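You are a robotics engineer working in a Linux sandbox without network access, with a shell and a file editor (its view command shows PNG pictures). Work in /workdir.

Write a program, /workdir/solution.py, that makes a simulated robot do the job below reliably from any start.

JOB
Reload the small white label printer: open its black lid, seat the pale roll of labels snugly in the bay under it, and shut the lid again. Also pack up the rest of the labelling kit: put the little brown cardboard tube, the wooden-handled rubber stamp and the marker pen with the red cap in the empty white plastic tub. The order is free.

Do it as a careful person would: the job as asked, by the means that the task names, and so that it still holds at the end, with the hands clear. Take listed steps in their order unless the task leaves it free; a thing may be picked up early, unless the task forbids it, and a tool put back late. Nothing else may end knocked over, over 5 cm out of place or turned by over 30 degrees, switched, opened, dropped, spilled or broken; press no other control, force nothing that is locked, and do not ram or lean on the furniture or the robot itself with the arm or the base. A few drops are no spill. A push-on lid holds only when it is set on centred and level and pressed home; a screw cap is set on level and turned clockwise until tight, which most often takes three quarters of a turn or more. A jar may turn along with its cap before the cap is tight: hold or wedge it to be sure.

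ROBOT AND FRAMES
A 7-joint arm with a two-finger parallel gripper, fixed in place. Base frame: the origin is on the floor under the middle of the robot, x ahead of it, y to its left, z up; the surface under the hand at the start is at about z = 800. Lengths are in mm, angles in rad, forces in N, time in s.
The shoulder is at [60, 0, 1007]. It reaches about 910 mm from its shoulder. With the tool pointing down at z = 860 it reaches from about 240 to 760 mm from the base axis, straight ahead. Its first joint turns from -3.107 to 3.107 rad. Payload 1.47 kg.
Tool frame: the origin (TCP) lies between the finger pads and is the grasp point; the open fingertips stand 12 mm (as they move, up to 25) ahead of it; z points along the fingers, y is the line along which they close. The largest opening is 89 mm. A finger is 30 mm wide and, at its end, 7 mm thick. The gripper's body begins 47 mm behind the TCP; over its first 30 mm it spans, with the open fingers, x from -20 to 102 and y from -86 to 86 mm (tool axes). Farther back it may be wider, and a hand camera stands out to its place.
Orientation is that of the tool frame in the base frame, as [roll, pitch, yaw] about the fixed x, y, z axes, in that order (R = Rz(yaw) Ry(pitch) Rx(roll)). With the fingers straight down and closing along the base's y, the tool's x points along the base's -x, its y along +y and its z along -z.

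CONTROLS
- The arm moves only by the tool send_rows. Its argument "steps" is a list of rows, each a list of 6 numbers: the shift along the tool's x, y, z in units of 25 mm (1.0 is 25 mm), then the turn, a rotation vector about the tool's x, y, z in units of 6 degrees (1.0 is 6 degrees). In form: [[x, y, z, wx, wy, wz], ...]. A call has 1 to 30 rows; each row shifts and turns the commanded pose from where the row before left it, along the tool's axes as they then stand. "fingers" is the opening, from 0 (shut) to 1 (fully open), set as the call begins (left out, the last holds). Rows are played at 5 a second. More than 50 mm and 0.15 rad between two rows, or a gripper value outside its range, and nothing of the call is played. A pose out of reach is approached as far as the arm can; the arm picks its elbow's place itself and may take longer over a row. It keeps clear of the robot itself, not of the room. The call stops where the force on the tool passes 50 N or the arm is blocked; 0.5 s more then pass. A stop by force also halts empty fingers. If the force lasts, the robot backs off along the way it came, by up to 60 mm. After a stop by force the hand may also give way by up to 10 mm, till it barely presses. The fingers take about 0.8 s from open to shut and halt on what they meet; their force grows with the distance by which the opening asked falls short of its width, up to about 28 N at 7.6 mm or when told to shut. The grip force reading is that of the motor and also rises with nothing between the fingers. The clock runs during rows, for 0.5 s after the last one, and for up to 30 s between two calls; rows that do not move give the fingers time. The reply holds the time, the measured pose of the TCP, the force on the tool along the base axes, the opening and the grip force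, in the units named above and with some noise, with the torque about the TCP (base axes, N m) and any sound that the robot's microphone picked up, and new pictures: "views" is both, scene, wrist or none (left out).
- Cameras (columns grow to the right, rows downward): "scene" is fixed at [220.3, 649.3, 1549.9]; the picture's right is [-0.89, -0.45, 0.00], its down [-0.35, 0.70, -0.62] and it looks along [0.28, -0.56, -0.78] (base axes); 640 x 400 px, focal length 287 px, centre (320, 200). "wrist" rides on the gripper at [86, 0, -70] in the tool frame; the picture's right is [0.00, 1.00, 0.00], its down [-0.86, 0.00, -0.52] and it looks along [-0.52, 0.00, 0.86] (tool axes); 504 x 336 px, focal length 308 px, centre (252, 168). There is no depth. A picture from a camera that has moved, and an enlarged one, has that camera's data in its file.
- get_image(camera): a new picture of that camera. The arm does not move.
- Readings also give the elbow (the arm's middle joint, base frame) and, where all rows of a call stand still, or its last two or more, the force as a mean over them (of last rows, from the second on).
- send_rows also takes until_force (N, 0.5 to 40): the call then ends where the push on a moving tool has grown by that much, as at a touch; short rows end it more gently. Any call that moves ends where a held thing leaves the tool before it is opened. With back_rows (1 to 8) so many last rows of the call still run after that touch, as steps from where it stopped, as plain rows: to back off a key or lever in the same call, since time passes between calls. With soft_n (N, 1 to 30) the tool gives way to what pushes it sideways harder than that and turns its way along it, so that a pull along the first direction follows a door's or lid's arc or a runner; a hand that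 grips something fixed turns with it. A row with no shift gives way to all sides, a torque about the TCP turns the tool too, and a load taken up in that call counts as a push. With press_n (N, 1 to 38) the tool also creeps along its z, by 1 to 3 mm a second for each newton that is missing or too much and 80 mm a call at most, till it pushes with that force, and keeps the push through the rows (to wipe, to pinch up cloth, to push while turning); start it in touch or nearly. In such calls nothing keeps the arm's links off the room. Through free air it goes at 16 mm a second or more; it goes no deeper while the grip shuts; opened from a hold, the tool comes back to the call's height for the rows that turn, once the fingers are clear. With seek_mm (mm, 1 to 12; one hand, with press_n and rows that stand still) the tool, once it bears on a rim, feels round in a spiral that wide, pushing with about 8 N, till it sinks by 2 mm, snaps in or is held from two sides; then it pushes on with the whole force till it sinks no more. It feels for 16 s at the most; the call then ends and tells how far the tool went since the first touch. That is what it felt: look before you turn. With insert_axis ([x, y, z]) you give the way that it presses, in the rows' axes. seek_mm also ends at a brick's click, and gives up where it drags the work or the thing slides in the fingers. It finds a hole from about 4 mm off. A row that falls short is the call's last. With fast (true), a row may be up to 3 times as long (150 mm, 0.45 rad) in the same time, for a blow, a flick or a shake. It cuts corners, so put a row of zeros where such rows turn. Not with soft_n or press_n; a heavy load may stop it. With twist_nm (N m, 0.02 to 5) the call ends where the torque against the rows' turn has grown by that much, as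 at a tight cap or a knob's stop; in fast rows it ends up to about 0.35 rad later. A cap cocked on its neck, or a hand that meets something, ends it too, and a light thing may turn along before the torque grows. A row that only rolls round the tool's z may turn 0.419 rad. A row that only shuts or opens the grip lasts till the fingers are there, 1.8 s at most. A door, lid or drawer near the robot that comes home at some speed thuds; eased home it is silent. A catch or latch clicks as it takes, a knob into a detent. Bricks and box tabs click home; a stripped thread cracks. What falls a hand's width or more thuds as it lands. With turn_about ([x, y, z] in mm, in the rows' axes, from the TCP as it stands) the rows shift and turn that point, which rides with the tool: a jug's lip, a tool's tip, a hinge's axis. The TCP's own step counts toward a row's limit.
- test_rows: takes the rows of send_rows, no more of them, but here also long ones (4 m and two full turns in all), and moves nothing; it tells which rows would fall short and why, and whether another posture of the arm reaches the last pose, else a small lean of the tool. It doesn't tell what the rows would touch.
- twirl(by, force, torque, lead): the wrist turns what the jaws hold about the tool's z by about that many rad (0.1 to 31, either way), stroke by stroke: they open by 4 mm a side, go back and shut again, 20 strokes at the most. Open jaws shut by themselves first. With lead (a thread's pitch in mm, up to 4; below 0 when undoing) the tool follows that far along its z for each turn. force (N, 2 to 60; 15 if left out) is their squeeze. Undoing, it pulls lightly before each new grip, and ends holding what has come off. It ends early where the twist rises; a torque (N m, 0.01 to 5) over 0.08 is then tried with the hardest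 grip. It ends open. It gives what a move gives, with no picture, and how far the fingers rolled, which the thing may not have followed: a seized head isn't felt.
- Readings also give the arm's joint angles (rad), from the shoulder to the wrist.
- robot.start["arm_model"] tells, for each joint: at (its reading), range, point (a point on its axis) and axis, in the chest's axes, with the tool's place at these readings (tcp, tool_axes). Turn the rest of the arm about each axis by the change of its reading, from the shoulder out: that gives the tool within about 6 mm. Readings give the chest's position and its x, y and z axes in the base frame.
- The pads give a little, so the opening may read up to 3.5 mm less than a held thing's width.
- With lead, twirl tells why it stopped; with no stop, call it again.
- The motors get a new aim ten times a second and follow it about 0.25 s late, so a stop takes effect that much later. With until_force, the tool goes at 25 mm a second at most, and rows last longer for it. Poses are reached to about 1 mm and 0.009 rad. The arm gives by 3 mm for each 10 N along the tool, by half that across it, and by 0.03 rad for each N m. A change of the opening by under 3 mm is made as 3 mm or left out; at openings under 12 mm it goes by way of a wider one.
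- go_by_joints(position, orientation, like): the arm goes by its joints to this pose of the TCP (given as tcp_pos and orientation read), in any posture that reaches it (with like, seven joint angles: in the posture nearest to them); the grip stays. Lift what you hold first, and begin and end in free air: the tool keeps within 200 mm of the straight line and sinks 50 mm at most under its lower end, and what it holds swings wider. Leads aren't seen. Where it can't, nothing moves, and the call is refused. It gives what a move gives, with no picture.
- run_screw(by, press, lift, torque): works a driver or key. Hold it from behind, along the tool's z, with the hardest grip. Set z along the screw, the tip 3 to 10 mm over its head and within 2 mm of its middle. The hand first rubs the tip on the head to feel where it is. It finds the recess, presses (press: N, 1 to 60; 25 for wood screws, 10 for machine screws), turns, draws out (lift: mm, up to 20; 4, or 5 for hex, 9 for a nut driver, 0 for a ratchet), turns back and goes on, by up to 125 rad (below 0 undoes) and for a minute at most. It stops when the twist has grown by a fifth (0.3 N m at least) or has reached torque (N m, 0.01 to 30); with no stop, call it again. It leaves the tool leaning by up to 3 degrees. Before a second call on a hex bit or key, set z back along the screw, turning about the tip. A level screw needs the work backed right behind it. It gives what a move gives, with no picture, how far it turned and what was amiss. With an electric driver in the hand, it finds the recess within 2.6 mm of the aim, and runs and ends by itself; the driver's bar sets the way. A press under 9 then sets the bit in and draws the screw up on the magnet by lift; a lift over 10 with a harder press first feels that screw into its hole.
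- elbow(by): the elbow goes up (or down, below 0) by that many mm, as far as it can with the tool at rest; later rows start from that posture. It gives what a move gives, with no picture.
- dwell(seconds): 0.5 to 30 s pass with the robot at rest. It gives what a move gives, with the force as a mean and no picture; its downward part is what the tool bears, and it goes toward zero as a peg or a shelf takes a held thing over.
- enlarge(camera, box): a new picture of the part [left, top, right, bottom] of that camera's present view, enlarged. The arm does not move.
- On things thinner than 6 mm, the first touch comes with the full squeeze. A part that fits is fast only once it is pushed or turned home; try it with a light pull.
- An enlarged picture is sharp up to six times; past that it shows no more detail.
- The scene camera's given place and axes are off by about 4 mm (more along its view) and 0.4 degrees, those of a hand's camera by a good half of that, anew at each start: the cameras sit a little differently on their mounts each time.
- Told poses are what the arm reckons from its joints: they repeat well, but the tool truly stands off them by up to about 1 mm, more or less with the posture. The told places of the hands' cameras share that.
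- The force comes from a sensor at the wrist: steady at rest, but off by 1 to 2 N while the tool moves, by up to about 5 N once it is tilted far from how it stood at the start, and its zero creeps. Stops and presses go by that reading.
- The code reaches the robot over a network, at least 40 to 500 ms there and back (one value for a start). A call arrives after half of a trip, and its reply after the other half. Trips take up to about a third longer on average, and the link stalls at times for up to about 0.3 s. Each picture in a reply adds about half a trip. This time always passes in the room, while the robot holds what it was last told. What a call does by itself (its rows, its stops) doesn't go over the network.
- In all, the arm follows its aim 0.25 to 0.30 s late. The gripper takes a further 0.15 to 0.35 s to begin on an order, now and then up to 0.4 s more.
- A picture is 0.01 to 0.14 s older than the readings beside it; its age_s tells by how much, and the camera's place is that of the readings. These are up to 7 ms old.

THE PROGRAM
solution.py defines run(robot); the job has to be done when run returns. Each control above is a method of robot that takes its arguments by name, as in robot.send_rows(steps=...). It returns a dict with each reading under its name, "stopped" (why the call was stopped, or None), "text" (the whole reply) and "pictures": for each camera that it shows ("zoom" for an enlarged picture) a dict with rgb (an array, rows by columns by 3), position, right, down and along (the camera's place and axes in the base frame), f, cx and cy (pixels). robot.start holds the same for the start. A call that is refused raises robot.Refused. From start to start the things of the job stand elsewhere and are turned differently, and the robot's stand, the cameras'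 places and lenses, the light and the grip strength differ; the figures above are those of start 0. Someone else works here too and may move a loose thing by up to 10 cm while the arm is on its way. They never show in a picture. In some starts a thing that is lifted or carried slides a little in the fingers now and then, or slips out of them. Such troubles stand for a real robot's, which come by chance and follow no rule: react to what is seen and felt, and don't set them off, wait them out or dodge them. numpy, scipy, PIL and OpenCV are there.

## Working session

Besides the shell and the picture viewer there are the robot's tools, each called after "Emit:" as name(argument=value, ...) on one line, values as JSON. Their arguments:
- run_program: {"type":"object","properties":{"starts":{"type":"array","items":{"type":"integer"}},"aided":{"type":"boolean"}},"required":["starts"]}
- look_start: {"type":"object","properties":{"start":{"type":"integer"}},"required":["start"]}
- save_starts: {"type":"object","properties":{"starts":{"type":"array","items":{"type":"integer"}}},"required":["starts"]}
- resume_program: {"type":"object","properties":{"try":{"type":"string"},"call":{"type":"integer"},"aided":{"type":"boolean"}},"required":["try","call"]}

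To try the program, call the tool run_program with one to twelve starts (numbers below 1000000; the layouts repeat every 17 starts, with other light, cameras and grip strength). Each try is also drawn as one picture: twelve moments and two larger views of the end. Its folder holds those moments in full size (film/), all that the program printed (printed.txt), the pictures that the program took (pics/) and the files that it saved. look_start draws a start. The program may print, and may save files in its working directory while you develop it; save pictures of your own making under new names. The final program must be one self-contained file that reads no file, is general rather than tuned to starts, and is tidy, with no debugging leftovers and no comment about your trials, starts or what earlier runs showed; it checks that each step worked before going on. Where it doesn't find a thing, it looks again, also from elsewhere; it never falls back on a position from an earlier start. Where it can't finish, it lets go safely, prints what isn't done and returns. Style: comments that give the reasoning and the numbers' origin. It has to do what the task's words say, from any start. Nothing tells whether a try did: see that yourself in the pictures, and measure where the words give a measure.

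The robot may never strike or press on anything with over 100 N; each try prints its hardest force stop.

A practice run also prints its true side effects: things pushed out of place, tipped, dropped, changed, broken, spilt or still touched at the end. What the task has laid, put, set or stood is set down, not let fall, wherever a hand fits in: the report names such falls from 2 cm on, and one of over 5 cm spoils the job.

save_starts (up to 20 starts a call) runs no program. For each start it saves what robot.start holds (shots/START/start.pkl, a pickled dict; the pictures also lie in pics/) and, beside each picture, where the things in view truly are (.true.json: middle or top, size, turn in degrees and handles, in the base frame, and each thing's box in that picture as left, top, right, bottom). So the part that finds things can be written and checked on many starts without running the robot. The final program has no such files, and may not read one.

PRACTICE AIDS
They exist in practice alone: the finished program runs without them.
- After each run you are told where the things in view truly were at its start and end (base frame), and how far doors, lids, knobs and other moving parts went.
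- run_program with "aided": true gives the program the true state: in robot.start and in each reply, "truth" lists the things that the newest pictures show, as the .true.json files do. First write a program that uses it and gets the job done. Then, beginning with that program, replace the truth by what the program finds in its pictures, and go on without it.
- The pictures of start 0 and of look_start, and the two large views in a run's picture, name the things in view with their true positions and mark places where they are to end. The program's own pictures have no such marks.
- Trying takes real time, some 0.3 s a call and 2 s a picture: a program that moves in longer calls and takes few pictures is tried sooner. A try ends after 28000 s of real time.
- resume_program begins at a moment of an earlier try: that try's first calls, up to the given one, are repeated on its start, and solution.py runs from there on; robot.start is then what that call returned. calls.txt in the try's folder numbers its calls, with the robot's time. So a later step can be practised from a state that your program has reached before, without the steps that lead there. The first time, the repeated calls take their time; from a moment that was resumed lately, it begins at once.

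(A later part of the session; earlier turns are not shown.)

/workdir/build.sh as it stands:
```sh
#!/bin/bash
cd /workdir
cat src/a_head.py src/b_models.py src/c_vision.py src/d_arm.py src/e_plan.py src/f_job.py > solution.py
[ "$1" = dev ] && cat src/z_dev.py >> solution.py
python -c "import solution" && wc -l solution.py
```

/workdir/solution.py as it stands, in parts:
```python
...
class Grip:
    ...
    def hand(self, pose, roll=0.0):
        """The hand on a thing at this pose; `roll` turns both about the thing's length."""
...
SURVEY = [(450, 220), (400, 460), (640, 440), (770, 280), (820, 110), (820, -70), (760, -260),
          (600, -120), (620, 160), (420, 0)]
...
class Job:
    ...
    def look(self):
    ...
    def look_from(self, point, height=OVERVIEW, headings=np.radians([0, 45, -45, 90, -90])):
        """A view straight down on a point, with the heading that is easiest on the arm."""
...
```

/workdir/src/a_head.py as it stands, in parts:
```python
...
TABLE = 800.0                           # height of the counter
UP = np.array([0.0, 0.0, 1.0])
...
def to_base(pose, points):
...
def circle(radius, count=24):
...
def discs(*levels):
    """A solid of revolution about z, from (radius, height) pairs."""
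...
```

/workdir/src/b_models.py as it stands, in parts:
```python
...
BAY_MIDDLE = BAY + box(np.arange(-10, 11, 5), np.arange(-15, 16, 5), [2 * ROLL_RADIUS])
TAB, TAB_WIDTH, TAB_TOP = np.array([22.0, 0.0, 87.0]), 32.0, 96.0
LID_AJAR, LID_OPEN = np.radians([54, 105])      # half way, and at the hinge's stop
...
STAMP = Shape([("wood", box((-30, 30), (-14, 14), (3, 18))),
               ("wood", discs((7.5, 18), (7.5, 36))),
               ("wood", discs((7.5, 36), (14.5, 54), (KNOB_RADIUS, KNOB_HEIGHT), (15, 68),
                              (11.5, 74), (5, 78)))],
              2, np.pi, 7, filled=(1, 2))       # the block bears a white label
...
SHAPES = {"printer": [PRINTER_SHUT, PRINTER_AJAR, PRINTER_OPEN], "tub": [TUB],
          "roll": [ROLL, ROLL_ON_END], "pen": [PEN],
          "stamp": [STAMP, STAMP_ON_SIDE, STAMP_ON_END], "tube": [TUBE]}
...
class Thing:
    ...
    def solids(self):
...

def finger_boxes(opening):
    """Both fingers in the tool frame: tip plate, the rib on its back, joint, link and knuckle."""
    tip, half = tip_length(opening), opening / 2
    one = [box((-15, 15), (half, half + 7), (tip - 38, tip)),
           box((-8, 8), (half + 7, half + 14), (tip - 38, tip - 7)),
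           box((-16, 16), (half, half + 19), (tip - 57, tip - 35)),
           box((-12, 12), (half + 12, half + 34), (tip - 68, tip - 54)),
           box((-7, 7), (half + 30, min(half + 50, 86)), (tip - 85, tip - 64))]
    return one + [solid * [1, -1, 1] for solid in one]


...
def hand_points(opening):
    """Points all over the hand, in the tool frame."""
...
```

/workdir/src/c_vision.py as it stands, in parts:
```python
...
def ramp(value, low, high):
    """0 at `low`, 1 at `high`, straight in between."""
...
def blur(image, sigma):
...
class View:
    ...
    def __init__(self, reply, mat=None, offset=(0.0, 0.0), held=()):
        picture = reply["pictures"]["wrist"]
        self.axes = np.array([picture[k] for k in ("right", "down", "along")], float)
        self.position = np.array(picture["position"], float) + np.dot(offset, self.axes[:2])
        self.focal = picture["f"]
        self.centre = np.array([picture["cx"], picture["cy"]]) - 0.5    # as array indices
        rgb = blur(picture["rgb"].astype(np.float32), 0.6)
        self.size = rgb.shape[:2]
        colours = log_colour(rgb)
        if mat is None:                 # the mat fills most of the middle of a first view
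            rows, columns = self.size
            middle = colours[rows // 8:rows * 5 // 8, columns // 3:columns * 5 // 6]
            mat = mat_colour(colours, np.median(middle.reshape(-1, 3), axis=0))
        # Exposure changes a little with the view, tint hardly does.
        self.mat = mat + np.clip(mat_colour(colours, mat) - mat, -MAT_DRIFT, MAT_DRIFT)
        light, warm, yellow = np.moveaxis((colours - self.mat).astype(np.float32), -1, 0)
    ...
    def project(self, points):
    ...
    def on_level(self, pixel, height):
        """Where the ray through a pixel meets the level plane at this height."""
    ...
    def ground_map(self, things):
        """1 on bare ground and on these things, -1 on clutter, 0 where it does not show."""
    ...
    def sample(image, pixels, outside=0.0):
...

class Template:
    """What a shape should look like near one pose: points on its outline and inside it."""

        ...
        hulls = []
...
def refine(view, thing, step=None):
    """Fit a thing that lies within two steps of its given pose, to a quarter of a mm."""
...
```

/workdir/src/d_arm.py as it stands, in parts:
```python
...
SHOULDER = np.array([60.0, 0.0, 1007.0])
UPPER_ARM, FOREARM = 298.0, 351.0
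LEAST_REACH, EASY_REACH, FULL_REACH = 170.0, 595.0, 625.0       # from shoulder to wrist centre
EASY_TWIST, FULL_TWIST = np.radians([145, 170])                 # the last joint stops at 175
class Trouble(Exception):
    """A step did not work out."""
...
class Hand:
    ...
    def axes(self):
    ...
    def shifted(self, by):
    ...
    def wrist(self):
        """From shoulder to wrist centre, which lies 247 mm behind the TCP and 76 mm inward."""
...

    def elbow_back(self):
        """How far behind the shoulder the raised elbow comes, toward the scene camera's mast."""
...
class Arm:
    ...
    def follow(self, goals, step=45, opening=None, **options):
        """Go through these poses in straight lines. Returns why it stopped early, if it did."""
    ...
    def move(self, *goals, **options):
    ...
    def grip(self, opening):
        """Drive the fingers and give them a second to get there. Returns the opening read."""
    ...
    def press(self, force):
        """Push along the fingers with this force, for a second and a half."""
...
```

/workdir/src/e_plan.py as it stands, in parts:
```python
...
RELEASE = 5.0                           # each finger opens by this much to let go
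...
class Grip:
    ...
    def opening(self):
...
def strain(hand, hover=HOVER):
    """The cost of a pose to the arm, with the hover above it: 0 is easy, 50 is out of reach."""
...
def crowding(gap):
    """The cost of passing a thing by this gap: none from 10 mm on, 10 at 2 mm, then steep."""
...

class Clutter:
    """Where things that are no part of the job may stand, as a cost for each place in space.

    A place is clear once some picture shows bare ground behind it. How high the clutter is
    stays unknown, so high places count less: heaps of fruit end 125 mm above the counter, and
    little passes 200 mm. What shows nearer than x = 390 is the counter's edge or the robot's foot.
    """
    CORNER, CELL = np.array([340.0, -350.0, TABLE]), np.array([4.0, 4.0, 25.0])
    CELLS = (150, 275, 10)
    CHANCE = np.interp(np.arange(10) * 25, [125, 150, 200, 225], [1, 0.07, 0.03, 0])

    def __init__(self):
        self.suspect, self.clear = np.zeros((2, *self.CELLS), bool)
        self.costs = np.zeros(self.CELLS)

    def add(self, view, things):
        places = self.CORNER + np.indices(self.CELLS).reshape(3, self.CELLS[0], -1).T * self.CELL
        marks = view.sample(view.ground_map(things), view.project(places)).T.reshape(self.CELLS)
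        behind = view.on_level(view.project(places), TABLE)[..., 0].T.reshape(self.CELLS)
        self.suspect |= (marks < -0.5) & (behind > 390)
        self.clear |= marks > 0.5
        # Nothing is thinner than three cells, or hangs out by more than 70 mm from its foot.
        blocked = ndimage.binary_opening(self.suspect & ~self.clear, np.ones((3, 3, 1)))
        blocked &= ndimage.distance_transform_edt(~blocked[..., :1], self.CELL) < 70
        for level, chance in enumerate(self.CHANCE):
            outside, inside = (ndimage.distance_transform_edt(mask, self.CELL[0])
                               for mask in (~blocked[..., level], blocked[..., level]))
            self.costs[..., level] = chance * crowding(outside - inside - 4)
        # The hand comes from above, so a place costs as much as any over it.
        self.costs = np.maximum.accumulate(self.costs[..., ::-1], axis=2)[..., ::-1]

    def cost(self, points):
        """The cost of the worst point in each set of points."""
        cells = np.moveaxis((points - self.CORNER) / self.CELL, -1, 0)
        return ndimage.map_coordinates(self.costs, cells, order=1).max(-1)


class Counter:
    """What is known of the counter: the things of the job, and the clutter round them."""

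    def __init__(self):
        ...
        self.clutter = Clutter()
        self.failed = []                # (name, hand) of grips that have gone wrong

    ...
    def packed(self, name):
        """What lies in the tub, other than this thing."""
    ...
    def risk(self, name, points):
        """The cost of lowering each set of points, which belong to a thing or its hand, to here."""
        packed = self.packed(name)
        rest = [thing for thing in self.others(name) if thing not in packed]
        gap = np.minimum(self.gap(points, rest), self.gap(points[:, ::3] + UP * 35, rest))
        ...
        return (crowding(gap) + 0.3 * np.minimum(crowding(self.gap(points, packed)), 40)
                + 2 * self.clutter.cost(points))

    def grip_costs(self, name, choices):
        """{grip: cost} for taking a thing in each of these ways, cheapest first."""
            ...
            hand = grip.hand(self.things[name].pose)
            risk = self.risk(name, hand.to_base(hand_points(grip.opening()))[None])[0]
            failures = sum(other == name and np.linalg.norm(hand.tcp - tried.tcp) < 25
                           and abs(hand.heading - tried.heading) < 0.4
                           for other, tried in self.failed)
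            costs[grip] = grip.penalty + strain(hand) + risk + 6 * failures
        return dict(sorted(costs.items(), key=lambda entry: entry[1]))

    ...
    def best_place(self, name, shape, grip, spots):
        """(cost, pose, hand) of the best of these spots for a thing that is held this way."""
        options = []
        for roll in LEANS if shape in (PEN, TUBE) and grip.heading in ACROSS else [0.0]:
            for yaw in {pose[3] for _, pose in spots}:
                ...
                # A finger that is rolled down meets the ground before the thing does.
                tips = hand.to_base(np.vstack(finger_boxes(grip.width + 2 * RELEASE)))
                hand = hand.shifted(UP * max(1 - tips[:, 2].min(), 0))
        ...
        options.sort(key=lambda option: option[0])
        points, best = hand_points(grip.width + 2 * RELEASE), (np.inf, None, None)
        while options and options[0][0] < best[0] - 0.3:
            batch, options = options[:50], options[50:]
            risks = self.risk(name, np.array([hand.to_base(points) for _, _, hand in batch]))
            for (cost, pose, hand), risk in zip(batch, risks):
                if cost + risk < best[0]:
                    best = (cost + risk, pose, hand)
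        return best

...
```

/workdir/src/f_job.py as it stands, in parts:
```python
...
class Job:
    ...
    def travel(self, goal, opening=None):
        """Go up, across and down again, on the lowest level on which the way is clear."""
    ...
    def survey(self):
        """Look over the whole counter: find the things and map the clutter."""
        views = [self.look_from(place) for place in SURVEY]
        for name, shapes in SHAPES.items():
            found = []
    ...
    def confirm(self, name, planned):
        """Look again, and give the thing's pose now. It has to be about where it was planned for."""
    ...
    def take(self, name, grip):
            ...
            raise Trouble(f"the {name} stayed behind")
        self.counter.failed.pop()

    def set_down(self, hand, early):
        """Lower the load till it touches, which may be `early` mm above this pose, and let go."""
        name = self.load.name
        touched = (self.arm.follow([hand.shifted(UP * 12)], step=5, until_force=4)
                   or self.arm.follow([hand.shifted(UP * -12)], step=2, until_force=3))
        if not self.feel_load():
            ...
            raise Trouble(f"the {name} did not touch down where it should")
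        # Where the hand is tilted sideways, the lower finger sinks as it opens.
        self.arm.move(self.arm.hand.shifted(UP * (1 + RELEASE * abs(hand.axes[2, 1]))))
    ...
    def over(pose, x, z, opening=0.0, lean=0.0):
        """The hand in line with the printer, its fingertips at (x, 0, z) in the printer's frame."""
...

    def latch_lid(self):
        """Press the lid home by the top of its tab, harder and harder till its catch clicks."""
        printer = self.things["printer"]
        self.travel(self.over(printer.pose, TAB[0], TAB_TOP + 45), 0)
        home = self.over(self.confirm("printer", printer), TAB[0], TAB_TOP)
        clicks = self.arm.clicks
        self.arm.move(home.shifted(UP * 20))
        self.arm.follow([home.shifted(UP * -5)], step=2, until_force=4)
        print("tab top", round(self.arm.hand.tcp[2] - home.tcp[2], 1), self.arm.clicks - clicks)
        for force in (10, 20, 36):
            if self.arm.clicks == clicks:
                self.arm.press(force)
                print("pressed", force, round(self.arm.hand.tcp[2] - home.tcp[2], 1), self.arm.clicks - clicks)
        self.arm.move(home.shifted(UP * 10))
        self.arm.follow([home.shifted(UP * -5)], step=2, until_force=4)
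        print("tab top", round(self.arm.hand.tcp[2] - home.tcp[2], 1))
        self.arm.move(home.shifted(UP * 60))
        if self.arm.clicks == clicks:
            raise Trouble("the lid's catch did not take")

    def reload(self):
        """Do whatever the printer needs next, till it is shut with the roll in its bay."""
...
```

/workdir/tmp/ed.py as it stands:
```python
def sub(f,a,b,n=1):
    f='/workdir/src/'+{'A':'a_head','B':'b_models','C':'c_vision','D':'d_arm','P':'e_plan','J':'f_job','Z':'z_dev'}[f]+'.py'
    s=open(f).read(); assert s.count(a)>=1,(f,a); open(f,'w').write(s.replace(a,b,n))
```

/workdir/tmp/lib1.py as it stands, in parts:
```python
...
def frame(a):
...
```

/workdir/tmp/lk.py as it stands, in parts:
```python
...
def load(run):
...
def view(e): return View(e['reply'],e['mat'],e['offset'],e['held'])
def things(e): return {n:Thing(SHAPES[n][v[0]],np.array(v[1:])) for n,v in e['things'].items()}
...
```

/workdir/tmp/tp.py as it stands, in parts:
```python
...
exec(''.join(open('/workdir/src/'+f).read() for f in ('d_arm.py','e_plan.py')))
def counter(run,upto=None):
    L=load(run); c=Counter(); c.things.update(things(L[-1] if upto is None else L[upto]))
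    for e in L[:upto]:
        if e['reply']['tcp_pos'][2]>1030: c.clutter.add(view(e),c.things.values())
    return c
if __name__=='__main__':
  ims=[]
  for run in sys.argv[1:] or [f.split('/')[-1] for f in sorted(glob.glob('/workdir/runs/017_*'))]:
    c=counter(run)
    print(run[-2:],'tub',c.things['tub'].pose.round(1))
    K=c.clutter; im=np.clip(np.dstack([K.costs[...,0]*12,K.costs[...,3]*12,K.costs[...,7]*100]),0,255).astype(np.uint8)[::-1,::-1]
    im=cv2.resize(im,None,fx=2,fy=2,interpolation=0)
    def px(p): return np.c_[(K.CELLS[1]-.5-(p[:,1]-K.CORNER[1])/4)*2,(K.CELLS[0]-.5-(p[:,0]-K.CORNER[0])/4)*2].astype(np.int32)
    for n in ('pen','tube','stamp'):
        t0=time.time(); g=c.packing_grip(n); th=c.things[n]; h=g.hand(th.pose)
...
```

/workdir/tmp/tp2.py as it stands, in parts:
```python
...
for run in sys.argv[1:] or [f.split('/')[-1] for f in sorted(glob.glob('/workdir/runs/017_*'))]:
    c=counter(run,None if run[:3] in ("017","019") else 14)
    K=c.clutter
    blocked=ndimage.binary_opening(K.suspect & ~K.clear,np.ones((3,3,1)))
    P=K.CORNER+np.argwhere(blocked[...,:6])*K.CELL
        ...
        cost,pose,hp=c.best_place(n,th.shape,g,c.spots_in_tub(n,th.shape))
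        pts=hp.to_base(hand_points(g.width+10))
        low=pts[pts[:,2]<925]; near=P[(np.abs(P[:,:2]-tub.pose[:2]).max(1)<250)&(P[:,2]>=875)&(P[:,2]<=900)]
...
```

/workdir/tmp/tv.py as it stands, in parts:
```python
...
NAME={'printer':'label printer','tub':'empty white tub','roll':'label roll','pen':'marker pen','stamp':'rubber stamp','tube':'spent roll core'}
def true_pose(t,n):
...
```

View /workdir/runs/020_start40/film.png

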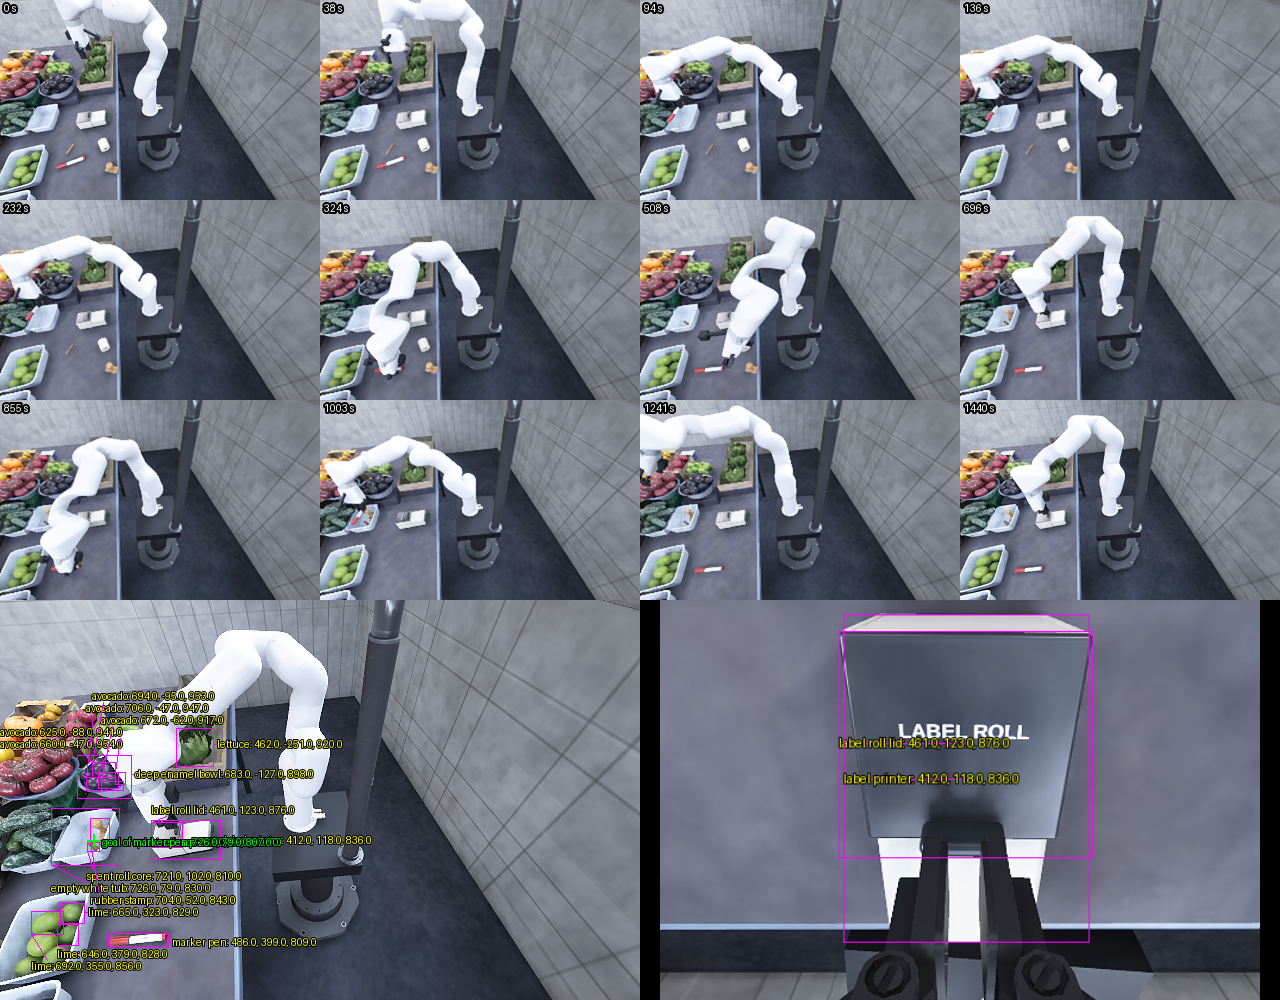

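```bash
cd /workdir; ./build.sh dev; cat >> solution.py <<'E'
def _run(robot):
    job=Job(robot)
    for place in SURVEY:
        job.look_from(place)
        job.arm.move(job.arm.hand.shifted(45*job.arm.hand.axes[:,1]*(1 if job.arm.hand.axes[:2,1]@job.arm.hand.tcp[:2]<0 else -1)))
        job.look()
E
cat src/d_arm.py | grep -n "def press" 
```

```text
1463 solution.py
149:    def press(self, force):
```

Emit:
run_program(starts=[40,36,29], aided=true)

```text
start 40: the program ran to its end; ended at 59 s after 40 calls; force stops 0; side effects: none; picture: runs/021_start40/film.png
truly, at the start (base frame, mm): label roll lid middle [458.0, 125.0, 876.0], turned to -0.0 degrees (shut 0.0, open 105.0); label roll middle [330.0, 291.0, 824.0], turned -62.0 degrees; spent roll core middle [519.0, 289.0, 806.0], turned -108.0 degrees; empty white tub middle [727.0, 78.0, 830.0], turned 97.0 degrees; rubber stamp middle [271.0, 420.0, 839.0], turned 163.0 degrees; marker pen middle [488.0, 364.0, 809.0], turned 16.0 degrees; lettuce middle [462.0, -251.0, 920.0], turned 97.0 degrees; avocado middle [598.0, -140.0, 953.0], turned 129.0 degrees; avocado middle [624.0, -88.0, 942.0], turned -131.0 degrees; avocado middle [665.0, -83.0, 977.0], turned 87.0 degrees; avocado middle [660.0, -147.0, 955.0], turned 108.0 degrees; avocado middle [627.0, -141.0, 905.0], turned -71.0 degrees; avocado middle [704.0, -89.0, 958.0], turned 88.0 degrees; avocado middle [672.0, -61.0, 921.0], turned 119.0 degrees; avocado middle [699.0, -196.0, 951.0], turned 116.0 degrees; avocado middle [707.0, -38.0, 955.0], turned 98.0 degrees
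truly, at the end (base frame, mm): label roll lid middle [458.0, 125.0, 876.0], turned to -0.0 degrees (shut 0.0, open 105.0); label roll middle [330.0, 291.0, 824.0], turned -62.0 degrees; spent roll core middle [519.0, 289.0, 806.0], turned -108.0 degrees; empty white tub middle [727.0, 78.0, 830.0], turned 97.0 degrees; rubber stamp middle [271.0, 420.0, 839.0], turned 163.0 degrees; marker pen middle [488.0, 364.0, 809.0], turned 16.0 degrees; avocado middle [598.0, -140.0, 953.0], turned 129.0 degrees; lettuce middle [462.0, -251.0, 920.0], turned 97.0 degrees; avocado middle [624.0, -88.0, 942.0], turned -131.0 degrees; avocado middle [665.0, -83.0, 977.0], turned 87.0 degrees; label printer middle [410.0, 119.0, 836.0], turned -83.0 degrees; avocado middle [660.0, -147.0, 955.0], turned 108.0 degrees; avocado middle [627.0, -141.0, 905.0], turned -71.0 degrees; avocado middle [672.0, -61.0, 921.0], turned 119.0 degrees; avocado middle [704.0, -89.0, 958.0], turned 88.0 degrees; avocado middle [707.0, -38.0, 955.0], turned 98.0 degrees
truly, parts that move: label roll lid turns from 0 (shut) to 105 (open) degrees: -0 at the start, -0 to -0 on the way, -0 at the end

start 36: the program ran to its end; ended at 56 s after 42 calls; force stops 0; side effects: none; picture: runs/021_start36/film.png
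truly, at the start (base frame, mm): label roll lid middle [475.0, -25.0, 876.0], turned to -0.0 degrees (shut 0.0, open 105.0); label roll middle [591.0, 136.0, 824.0], turned -57.0 degrees; spent roll core middle [768.0, 27.0, 806.0], turned 24.0 degrees; empty white tub middle [725.0, -133.0, 830.0], turned 83.0 degrees; rubber stamp middle [496.0, 180.0, 839.0], turned -5.0 degrees; marker pen middle [519.0, 249.0, 809.0], turned -1.0 degrees; lettuce middle [391.0, -392.0, 920.0], turned 83.0 degrees; avocado middle [549.0, -315.0, 953.0], turned 115.0 degrees; avocado middle [587.0, -271.0, 942.0], turned -144.0 degrees; avocado middle [627.0, -275.0, 977.0], turned 74.0 degrees; avocado middle [607.0, -336.0, 955.0], turned 95.0 degrees; avocado middle [577.0, -323.0, 905.0], turned -85.0 degrees; avocado middle [664.0, -290.0, 958.0], turned 75.0 degrees; avocado middle [640.0, -255.0, 921.0], turned 106.0 degrees; avocado middle [634.0, -393.0, 951.0], turned 103.0 degrees; avocado middle [678.0, -241.0, 955.0], turned 84.0 degrees
truly, at the end (base frame, mm): label roll lid middle [475.0, -25.0, 876.0], turned to -0.0 degrees (shut 0.0, open 105.0); label roll middle [591.0, 136.0, 824.0], turned -57.0 degrees; spent roll core middle [768.0, 27.0, 806.0], turned 24.0 degrees; empty white tub middle [725.0, -133.0, 830.0], turned 83.0 degrees; rubber stamp middle [496.0, 180.0, 839.0], turned -5.0 degrees; marker pen middle [519.0, 249.0, 809.0], turned -1.0 degrees; label printer middle [426.0, -20.0, 836.0], turned -97.0 degrees; avocado middle [587.0, -271.0, 942.0], turned -144.0 degrees; avocado middle [549.0, -315.0, 953.0], turned 115.0 degrees; avocado middle [627.0, -275.0, 977.0], turned 74.0 degrees; avocado middle [640.0, -255.0, 921.0], turned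 106.0 degrees; avocado middle [678.0, -241.0, 955.0], turned 84.0 degrees; lettuce middle [391.0, -392.0, 920.0], turned 83.0 degrees; avocado middle [607.0, -336.0, 955.0], turned 95.0 degrees; avocado middle [664.0, -290.0, 958.0], turned 75.0 degrees; avocado middle [577.0, -323.0, 905.0], turned -85.0 degrees
truly, parts that move: label roll lid turns from 0 (shut) to 105 (open) degrees: -0 at the start, -0 to -0 on the way, -0 at the end; water mister trigger turns from 0 (shut) to 20 (open) degrees: -0 at the start, -0 to -0 on the way, -0 at the end

start 29: the program ran to its end; ended at 61 s after 41 calls; force stops 0; side effects: none; picture: runs/021_start29/film.png
truly, at the start (base frame, mm): label roll lid middle [495.0, 3.0, 876.0], turned to -0.0 degrees (shut 0.0, open 105.0); label roll middle [441.0, 108.0, 824.0], turned 132.0 degrees; spent roll core middle [625.0, 322.0, 806.0], turned 100.0 degrees; empty white tub middle [652.0, -10.0, 830.0], turned 116.0 degrees; rubber stamp middle [347.0, 248.0, 839.0], turned 69.0 degrees; marker pen middle [560.0, 425.0, 809.0], turned 64.0 degrees; label printer middle [446.0, 7.0, 836.0], turned -94.0 degrees
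truly, at the end (base frame, mm): label roll lid middle [495.0, 3.0, 876.0], turned to -0.0 degrees (shut 0.0, open 105.0); label roll middle [441.0, 108.0, 824.0], turned 132.0 degrees; spent roll core middle [625.0, 322.0, 806.0], turned 100.0 degrees; empty white tub middle [652.0, -10.0, 830.0], turned 116.0 degrees; rubber stamp middle [347.0, 248.0, 839.0], turned 69.0 degrees; marker pen middle [560.0, 425.0, 809.0], turned 64.0 degrees; label printer middle [446.0, 7.0, 836.0], turned -94.0 degrees; avocado middle [582.0, -283.0, 953.0], turned 118.0 degrees; avocado middle [617.0, -237.0, 942.0], turned -142.0 degrees; avocado middle [658.0, -240.0, 977.0], turned 76.0 degrees; lettuce middle [427.0, -366.0, 920.0], turned 86.0 degrees; avocado middle [669.0, -220.0, 921.0], turned 108.0 degrees; avocado middle [707.0, -204.0, 955.0], turned 87.0 degrees; avocado middle [640.0, -302.0, 955.0], turned 97.0 degrees; avocado middle [695.0, -253.0, 958.0], turned 77.0 degrees
truly, parts that move: label roll lid turns from 0 (shut) to 105 (open) degrees: -0 at the start, -0 to -0 on the way, -0 at the end; water mister trigger turns from 0 (shut) to 20 (open) degrees: -0 at the start, -0 to -0 on the way, -0 at the end
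```

```bash
cd /workdir/tmp; cat > st.py <<'E'
from tp import *
def relief(a,b,ia,ib,block=7):
    base=b.position-a.position; B=np.linalg.norm(base); right=base/B
    down=np.cross(a.axes[2],right); down/=np.linalg.norm(down)
    axes=np.array([right,down,np.cross(right,down)])
    K=np.array([[a.focal,0,a.centre[0]],[0,a.focal,a.centre[1]],[0,0,1]])
    W=lambda v,im: cv2.warpPerspective(im,K@axes@v.axes.T@np.linalg.inv(K),v.size[::-1])
    ims=[np.pad(W(v,np.uint8(np.sqrt(blur(im.astype(np.float32),.6)/255)*255)),((0,0),(96,0),(0,0))) for v,im in((a,ia),(b,ib))]
    m=cv2.StereoSGBM_create(16,80,block,8*3*block**2,32*3*block**2,1,31,15,150,1)
    d=m.compute(*ims)[:,96:]/16
    r,c=np.nonzero(d>=16)
    P=a.position+(a.focal*B/d[r,c])[:,None]*(np.c_[c,r,np.ones(len(r))]@np.linalg.inv(K).T@axes)
    ok=np.ones(len(P),bool)
    for v in (a,b):
        px=v.project(P).round().astype(int); inside=(px>=3).all(1)&(px<np.array(v.size[::-1])-3).all(1)
        px[~inside]=0; ok&=inside&(v.visible[px[:,1],px[:,0]]>.5)
    z=np.zeros(a.size); z[r[ok],c[ok]]=P[ok,2]
    return P[ok],z,ims[0][:,96:]
if __name__=='__main__':
  out=[];maps=[]
  for run in ('021_start40','021_start36','021_start29'):
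    L=load(run); allP=[]
    for i in range(0,len(L),2):
        a,b=view(L[i]),view(L[i+1]); t0=time.time()
        P,z,im=relief(a,b,*[L[k]['reply']['pictures']['wrist']['rgb'] for k in (i,i+1)]); allP.append(P)
        col=cv2.applyColorMap(np.uint8(ramp(z,780,1040)*255),cv2.COLORMAP_TURBO); col[z==0]=0
        if (run[-2:],i) in (('40',8),('40',14),('36',12)): out.append(np.vstack([im[...,::-1],col]))
    P=np.vstack(allP); H=np.zeros((150,275))
    c=((P[:,:2]-[340,-350])/4).round().astype(int); k=(c>=0).all(1)&(c<[150,275]).all(1)
    np.maximum.at(H,tuple(c[k].T),P[k,2])
    col=cv2.applyColorMap(np.uint8(ramp(H,780,1040)*255),cv2.COLORMAP_TURBO); col[H==0]=0
    maps.append(cv2.resize(col[::-1,::-1],(504,275),interpolation=0))
    for t in L[-1]['truth'].values():
        if t['name'] in('avocado','lettuce','lime','dark cucumber','label printer','rubber stamp'):
            s=np.hypot(*(P[:,:2]-t['centre'][:2]).T)<12
            if s.sum()>20: print(run[-2:],t['name'],t['foot_top_z'][1],np.percentile(P[s,2],[10,50,90,100]).round())
  cv2.imwrite('a.png',np.vstack([np.hstack(out),np.hstack(maps)]))
E
python st.py
```

```text
40 rubber stamp 878.0 [819. 866. 871. 872.]
40 avocado 984.0 [856. 971. 976. 979.]
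40 label printer 872.0 [864. 877. 884. 886.]
40 lime 959.0 [914. 947. 949. 952.]
40 dark cucumber 918.0 [900. 905. 910. 916.]
36 rubber stamp 878.0 [817. 864. 872. 883.]
36 avocado 954.0 [393. 953. 959. 960.]
36 label printer 872.0 [857. 864. 867. 883.]
36 lime 870.0 [844. 851. 857. 861.]
36 dark cucumber 918.0 [894. 900. 905. 908.]
29 rubber stamp 878.0 [809. 856. 861. 862.]
29 label printer 872.0 [847. 859. 864. 876.]
29 lime 857.0 [824. 832. 845. 856.]
29 avocado 991.0 [965. 971. 973. 974.]
29 dark cucumber 844.0 [816. 820. 857. 864.]
```

View /workdir/tmp/a.png

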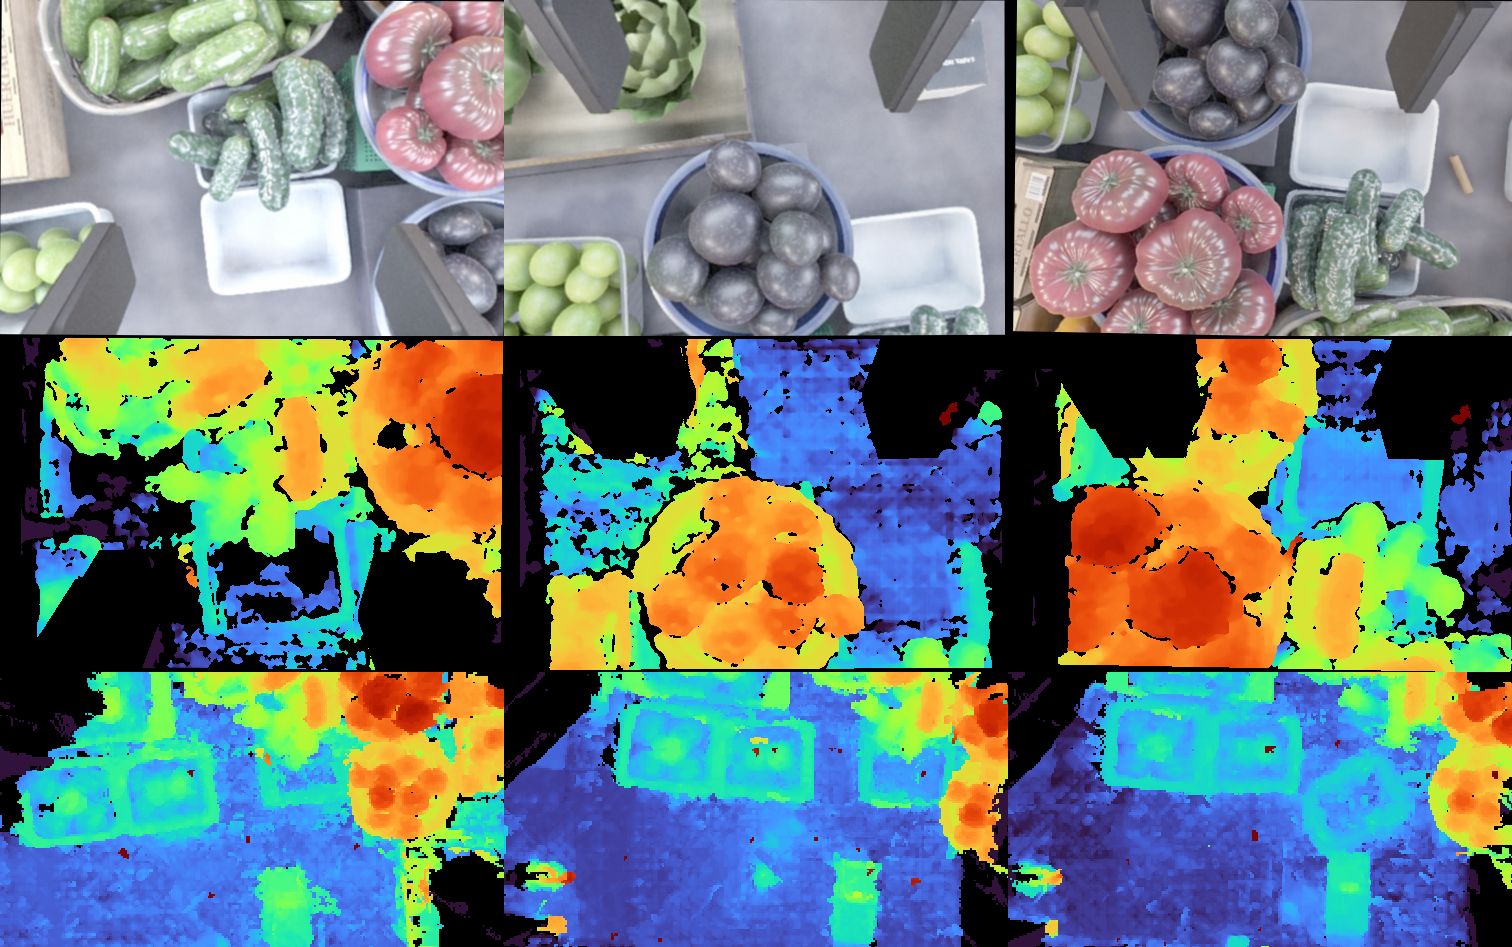

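```bash
cd /workdir/tmp; python - <<'E'
from ed import sub
sub('C','''        self.size = rgb.shape[:2]
''','''        self.size = rgb.shape[:2]
        self.picture = np.uint8(np.sqrt(255 * rgb))     # with the shadows lifted
''')
s=open('/workdir/src/c_vision.py').read()
a=s.index('class Template:')
s=s[:a]+'''def surface_points(first, second):
    """Points on the surfaces that show in two views, taken side by side 45 mm apart."""
    baseline = second.position - first.position
    right = baseline / np.linalg.norm(baseline)
    down = np.cross(first.axes[2], right)
    axes = np.array([right, down / np.linalg.norm(down), np.cross(right, down)])
    lens = np.array([[first.focal, 0, first.centre[0]], [0, first.focal, first.centre[1]], [0, 0, 1]])
    # Both are turned so that their rows run along the baseline. The matcher needs a left margin.
    pair = [np.pad(cv2.warpPerspective(view.picture, lens @ axes @ view.axes.T @ np.linalg.inv(lens),
                                       view.size[::-1]), ((0, 0), (96, 0), (0, 0)))
            for view in (first, second)]
    # Shifts of 16 to 96 pixels cover depths of 860 to 145 mm. The rest are the usual settings.
    matcher = cv2.StereoSGBM_create(minDisparity=16, numDisparities=80, blockSize=7, P1=1200, P2=4700,
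                                    disp12MaxDiff=1, preFilterCap=31, uniquenessRatio=15,
                                    speckleWindowSize=150, speckleRange=1)
    shifts = matcher.compute(*pair)[:, 96:] / 16
    rows, columns = np.indices(first.size)
    rays = np.stack([columns, rows, np.ones(first.size)], -1) @ np.linalg.inv(lens).T @ axes
    depths = first.focal * np.linalg.norm(baseline) / np.maximum(shifts, 16)
    points = first.position + depths[..., None] * rays
    shown = [view.sample(view.visible, view.project(points)) > 0.9 for view in (first, second)]
    return points[(shifts >= 16) & shown[0] & shown[1]]


'''+s[a:]
open('/workdir/src/c_vision.py','w').write(s)

s=open('/workdir/src/e_plan.py').read()
a=s.index('class Clutter:'); b=s.index('    def cost(self, points):')
s=s[:a]+'''class Clutter:
    """Where things that are no part of the job stand, as a cost for each place in space.

    A place is clear if some picture shows bare ground behind it, which gives sharp outlines,
    or if it lies above the surface that pairs of pictures have measured there.
    """
    CORNER, CELL = np.array([340.0, -450.0, TABLE]), np.array([4.0, 4.0, 25.0])
    CELLS = (150, 300, 12)

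    def __init__(self):
        self.suspect, self.clear = np.zeros((2, *self.CELLS), bool)
        self.tops = np.full(self.CELLS[:2], 250.0)      # till measured, anything may be tall
        self.costs = np.zeros(self.CELLS)

    def measure(self, surfaces):
        """Take the heights over the counter from these sets of surface points."""
        heights = np.ma.masked_all((len(surfaces), *self.CELLS[:2]))
        for layer, points in zip(heights, surfaces):
            points = points[np.argsort(points[:, 2])]   # so that the highest is written last
            cells = np.round((points - self.CORNER) / self.CELL).astype(int)[:, :2]
            inside = ((cells >= 0) & (cells < self.CELLS[:2])).all(1)
            layer[tuple(cells[inside].T)] = points[inside, 2] - TABLE
        # Medians get rid of false matches. Glossy fruit seems up to 20 mm lower than it is.
        tops = np.ma.median(heights, axis=0)
        near = ndimage.maximum_filter(ndimage.median_filter(tops.filled(0), 3), 7) + 20
        self.tops = np.where(ndimage.minimum_filter(tops.mask, 7), self.tops, near)

    def add(self, view, things):
        places = self.CORNER + np.indices(self.CELLS).reshape(3, self.CELLS[0], -1).T * self.CELL
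        marks = view.sample(view.ground_map(things), view.project(places)).T.reshape(self.CELLS)
        # What shows nearer than x = 390 is the counter's edge or the robot's foot.
        behind = view.on_level(view.project(places), TABLE)[..., 0].T.reshape(self.CELLS)
        self.suspect |= (marks < -0.5) & (behind > 390)
        self.clear |= marks > 0.5
        below = np.arange(self.CELLS[2]) * self.CELL[2] <= self.tops[..., None]
        # Nothing is thinner than three cells, or hangs out by more than 70 mm from its foot.
        blocked = ndimage.binary_opening(self.suspect & ~self.clear & below, np.ones((3, 3, 1)))
        blocked &= ndimage.distance_transform_edt(~blocked[..., :1], self.CELL) < 70
        # The hand comes from above, so a place is as bad as any over it.
        blocked = np.maximum.accumulate(blocked[..., ::-1], axis=2)[..., ::-1]
        self.costs = np.zeros(self.CELLS)
        for level in np.flatnonzero(blocked.any((0, 1))):
            outside, inside = (ndimage.distance_transform_edt(mask, self.CELL[0])
                               for mask in (~blocked[..., level], blocked[..., level]))
            # Fruit is piled loosely and topples at a touch: give it a cell more, and twice the cost.
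            self.costs[..., level] = 2 * crowding(outside - inside - self.CELL[0])

'''+s[b:]
open('/workdir/src/e_plan.py','w').write(s)
sub('P','+ 2 * self.clutter.cost(points))','+ self.clutter.cost(points))')
sub('P','''        packed = self.packed(name)
        rest =''','''        packed = [thing for thing in self.packed(name) if thing.shape is not STAMP]
        rest =''')
sub('P','''hand.to_base(hand_points(grip.opening()))[None])[0]
            failures = sum(other == name and np.linalg.norm(hand.tcp - tried.tcp) < 25
                           and abs(hand.heading - tried.heading) < 0.4
                           for other, tried in self.failed)
            costs[grip] = grip.penalty + strain(hand) + risk + 6 * failures
''','''hand.points(grip.opening())[None])[0]
            costs[grip] = grip.penalty + strain(hand) + risk + 6 * self.failures(name, hand)
''')
sub('P','''    def grip_costs(''','''    def failures(self, name, hand):
        """How often taking this thing or setting it down went wrong with the hand about here."""
        return sum(other == name and np.linalg.norm(hand.tcp - tried.tcp) < 25
                   and abs(hand.heading - tried.heading) < 0.4 for other, tried in self.failed)

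    def grip_costs(''')
sub('P','(name, hand) of grips that have gone wrong','(name, hand) of grips and set-downs that went wrong')
sub('P','''        points, best = hand_points(grip.width + 2 * RELEASE), (np.inf, None, None)
''','''        best = (np.inf, None, None)
''')
sub('P','''np.array([hand.to_base(points) for _, _, hand in batch]))
            for (cost, pose, hand), risk in zip(batch, risks):
                if cost + risk < best[0]:
                    best = (cost + risk, pose, hand)
''','''np.array([hand.points(opening) for _, _, hand in batch]))
            for (cost, pose, hand), risk in zip(batch, risks):
                cost += risk + 25 * self.failures(name, hand)
                if cost < best[0]:
                    best = (cost, pose, hand)
''')
sub('P','''        options = []
        for roll in''','''        options, opening = [], grip.width + 2 * RELEASE
        for roll in''')
sub('P','finger_boxes(grip.width + 2 * RELEASE)','finger_boxes(opening)')
sub('D','''    def elbow_back(self):''','''    def points(self, opening):
        """Points all over the hand and the wrist, in the base frame."""
        return np.vstack([self.to_base(hand_points(opening)), SHOULDER + self.wrist() + WRIST_BALL])

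    def elbow_back(self):''')
sub('D','''LEAST_REACH,''','''WRIST_BALL = discs((20, -52), (45, -32), (55, 0))[::3]          # its lower half, from its centre
LEAST_REACH,''')
sub('J','''        views = [self.look_from(place) for place in SURVEY]
''','''        views, surfaces = [], []
        for place in SURVEY:
            views.append(self.look_from(place))
            hand = self.arm.hand
            aside = 45 * hand.axes[:, 1]
            self.arm.move(hand.shifted(aside if aside @ hand.tcp < 0 else -aside))
            surfaces.append(surface_points(views[-1], self.look()))
        self.counter.clutter.measure(surfaces)
''')
sub('J','''        name = self.load.name
        touched =''','''        name = self.load.name
        self.counter.failed.append((name, hand))        # till it has worked
        touched =''')
sub('J','''        # Where the hand is tilted sideways''','''        self.counter.failed.pop()
        # Where the hand is tilted sideways''')
# latch
s=open('/workdir/src/f_job.py').read()
a=s.index('    def latch_lid'); b=s.index('    def reload')
s=s[:a]+'''    def latch_lid(self):
        """Press the lid home by the top of its tab, harder and harder till its catch clicks."""
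        printer = self.things["printer"]
        self.travel(self.over(printer.pose, TAB[0], TAB_TOP + 45), 0)
        home = self.over(self.confirm("printer", printer), TAB[0], TAB_TOP)
        clicks = self.arm.clicks
        self.arm.move(home.shifted(UP * 20))
        touched = self.arm.follow([home.shifted(UP * -6)], step=2, until_force=4)
        for force in (10, 20, 36):
            if touched and self.arm.clicks == clicks:
                self.arm.press(force)
        height = self.arm.hand.tcp[2] - home.tcp[2]
        print("tab top", round(height, 1), self.arm.clicks - clicks)
        self.arm.follow([home.shifted(UP * 70)])        # falls short by what the arm gave
        # A lid that only rests on its catch has its tab nearly 4 mm higher.
        if not touched or self.arm.clicks == clicks and height > 1.5:
            raise Trouble("the lid's catch did not take")

'''+s[b:]
open('/workdir/src/f_job.py','w').write(s)
sub('B','32.0, 96.0','32.0, 94.0')
E
python - <<'E'
import re
s=open('/workdir/tmp/tp.py').read()
a=s.index('def counter'); b=s.index("if __name__")
s=s[:a]+'''def counter(run,upto=None):
    L=load(run); c=Counter()
    if run.startswith('021'):
        t=L[-1]['truth']
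        for n in NAME: c.things[n]=refine(view(L[0]),Thing(SHAPES[n][0],true_pose(t,n)),.1)
        for n in NAME: c.things[n]=Thing(SHAPES[n][0],true_pose(t,n))
    else: c.things.update(things(L[23] if upto is None else L[upto]))
    V=[view(e) for e in L[:20]]
    c.clutter.measure([surface_points(V[i],V[i+1]) for i in range(0,20,2)])
    for v in V[::2]: c.clutter.add(v,c.things.values())
    for e in L[22:upto or 23]:
        if e['reply']['tcp_pos'][2]>1030: c.clutter.add(view(e),c.things.values())
    return c
'''
open('/workdir/tmp/tp.py','w').write(s)
s=open('/workdir/tmp/tp2.py').read()
s=s.replace('''counter(run,None if run[:3] in ("017","019") else 14)''','counter(run)').replace('''ndimage.binary_opening(K.suspect & ~K.clear,np.ones((3,3,1)))''','K.costs>=2*crowding(-4-3)').replace('hp.to_base(hand_points(g.width+10))','hp.points(g.width+10)')
open('/workdir/tmp/tp2.py','w').write(s)
E
time python tp2.py 021_start40 021_start36 021_start29
```

```text
40 tub [727.   78.  800.    1.7]
  pen w17 x-32 l12 h16 c5 | 16 h82 [ 2. 12.] wall8 fruit1 cl3 body100 hand100 4+0.8s
  tube w12 x0 l12 h72 c2 | 19 h82 [ 2. 12.] wall10 fruit1 cl2 body-6 hand2 9+2.3s
  stamp w32 x0 l12 h13 c1 | 6 h-53 [  7. -10.] wall11 fruit16 cl0 body4 hand31 1+0.4s
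36 tub [ 725.  -133.   800.     1.4]
  pen w17 x0 l24 h179 c10 | 30 h-67 [  9. -22.] wall2 fruit8 cl11 body100 hand100 3+0.9s
  tube w12 x0 l24 h24 c29 | 36 h-49 [  6. -26.] wall4 fruit12 cl1 body7 hand-2 4+2.4s
  stamp w32 x0 l12 h-5 c1 | 19 h-7 [12. -1.] wall10 fruit25 cl0 body-5 hand28 1+0.4s
29 tub [652. -10. 800.   2.]
  pen w17 x0 l12 h64 c1 | 3 h-49 [ 8. -9.] wall8 fruit46 cl0 body100 hand100 1+0.7s
  tube w57 x0 l12 h10 c1 | 14 h26 [11.  5.] wall8 fruit55 cl0 body12 hand1 2+1.1s
  stamp w32 x0 l24 h-21 c2 | 8 h26 [22. 11.] wall9 fruit38 cl0 body4 hand29 1+0.4s
real	0m44.083s
user	0m43.318s
sys	0m0.883s
```

View /workdir/tmp/a.png

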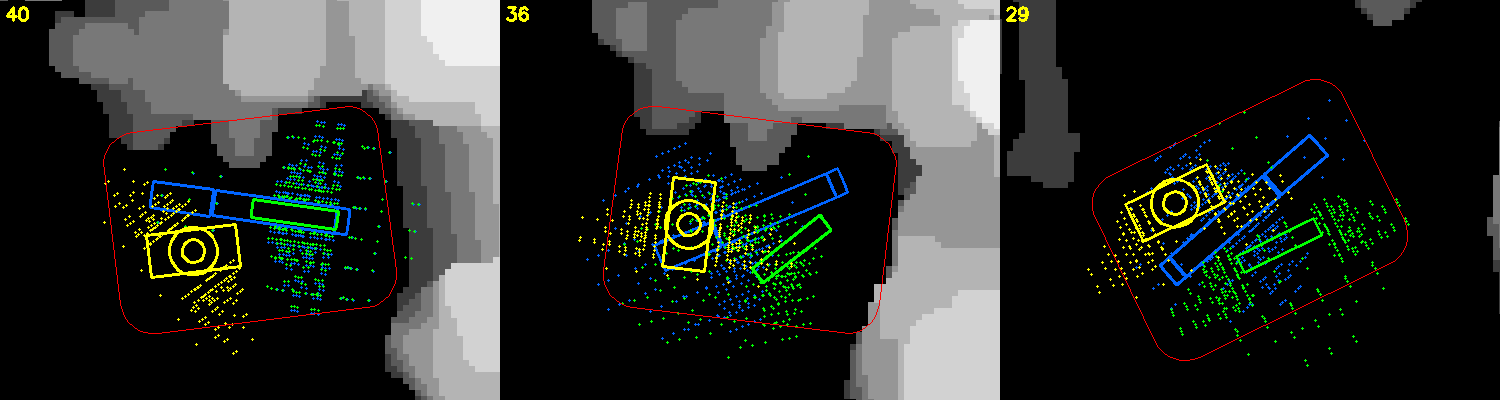

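```bash
cd /workdir/tmp; python - <<'E'
from ed import sub
sub('P','''        self.costs = np.zeros(self.CELLS)

    def measure''','''        self.tall = np.zeros(self.CELLS[:2], bool)
        self.costs = np.zeros(self.CELLS)

    def measure''')
sub('P','''        tops = np.ma.median(heights, axis=0)
        near = ndimage.maximum_filter(ndimage.median_filter(tops.filled(0), 3), 7) + 20
        self.tops = np.where(ndimage.minimum_filter(tops.mask, 7), self.tops, near)
''','''        tops = ndimage.median_filter(np.ma.median(heights, axis=0).filled(0), 3)
        unmeasured = ndimage.minimum_filter(heights.mask.all(0), 7)
        self.tops = np.where(unmeasured, self.tops, ndimage.maximum_filter(tops, 7) + 20)
        # What is taller than any thing of the job is clutter, whatever its colour.
        self.tall = ndimage.binary_opening(tops > TAB_TOP + 20, np.ones((4, 4)))
''')
sub('P','''        blocked = ndimage.binary_opening(self.suspect & ~self.clear & below, np.ones((3, 3, 1)))
        blocked &= ndimage.distance_transform_edt(~blocked[..., :1], self.CELL) < 70
''','''        blocked = ndimage.binary_opening(self.suspect & ~self.clear, np.ones((3, 3, 1)))
        blocked &= ndimage.distance_transform_edt(~blocked[..., :1], self.CELL) < 70
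        blocked = (blocked | self.tall[..., None]) & below
''')
E
cat > hm.py <<'E'
from tp import *
ims=[]
for run in sys.argv[1:]:
    c=counter(run); K=c.clutter
    b=(K.costs>=2*crowding(-4-3)); H=(b*np.arange(1,13)).max(2)*25
    col=cv2.applyColorMap(np.uint8(ramp(H,0,280)*255),cv2.COLORMAP_TURBO); col[H==0]=0
    im=cv2.resize(col[::-1,::-1],None,fx=2.5,fy=2.5,interpolation=0)
    def px(p): return np.c_[(K.CELLS[1]-.5-(p[:,1]-K.CORNER[1])/4)*2.5,(K.CELLS[0]-.5-(p[:,0]-K.CORNER[0])/4)*2.5].astype(np.int32)
    for th in c.things.values():
        for so in th.solids(): cv2.polylines(im,[cv2.convexHull(px(so))],True,(255,255,255),1)
    for t in load(run)[19]['truth'].values():
        if t['name'] in ('avocado','dark cucumber','lime'): cv2.circle(im,tuple(map(int,px(np.array([t['centre']]))[0])),int(min(t['size'])/2/4*2.5),(255,0,255),1)
    cv2.putText(im,run[-2:],(5,20),0,.6,(0,255,255),2); ims.append(im)
while len(ims)%2: ims.append(ims[0]*0)
cv2.imwrite('/workdir/tmp/b.png',np.vstack([np.hstack(ims[i:i+2]) for i in range(0,len(ims),2)]))
E
python hm.py 021_start40 021_start36 021_start29 & python tp2.py 021_start40 021_start36 021_start29; wait
```

```text
40 tub [727.   78.  800.    1.7]
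  pen w17 x0 l24 h16 c2 | 22 h-53 [ 14. -19.] wall2 fruit10 cl3 body100 hand100 4+0.9s
  tube w12 x0 l24 h72 c4 | 30 h-35 [ 12. -24.] wall4 fruit14 cl0 body12 hand0 8+1.6s
  stamp w32 x0 l24 h13 c1 | 13 h-23 [22. -9.] wall12 fruit17 cl0 body4 hand27 1+0.4s
36 tub [ 725.  -133.   800.     1.4]
  pen w17 x0 l24 h179 c10 | 30 h-67 [  9. -22.] wall2 fruit8 cl11 body100 hand100 3+0.8s
  tube w12 x0 l24 h24 c29 | 36 h-49 [  6. -26.] wall4 fruit12 cl1 body7 hand-2 4+2.2s
  stamp w32 x0 l12 h-5 c1 | 19 h-7 [12. -1.] wall10 fruit25 cl0 body-5 hand28 1+0.4s
29 tub [652. -10. 800.   2.]
  pen w17 x0 l12 h64 c1 | 3 h-49 [ 8. -9.] wall8 fruit46 cl0 body100 hand100 1+0.7s
  tube w57 x0 l12 h10 c1 | 14 h26 [11.  5.] wall8 fruit55 cl0 body12 hand1 1+1.1s
  stamp w32 x0 l24 h-21 c2 | 8 h26 [22. 11.] wall9 fruit38 cl0 body4 hand29 1+0.4s
```

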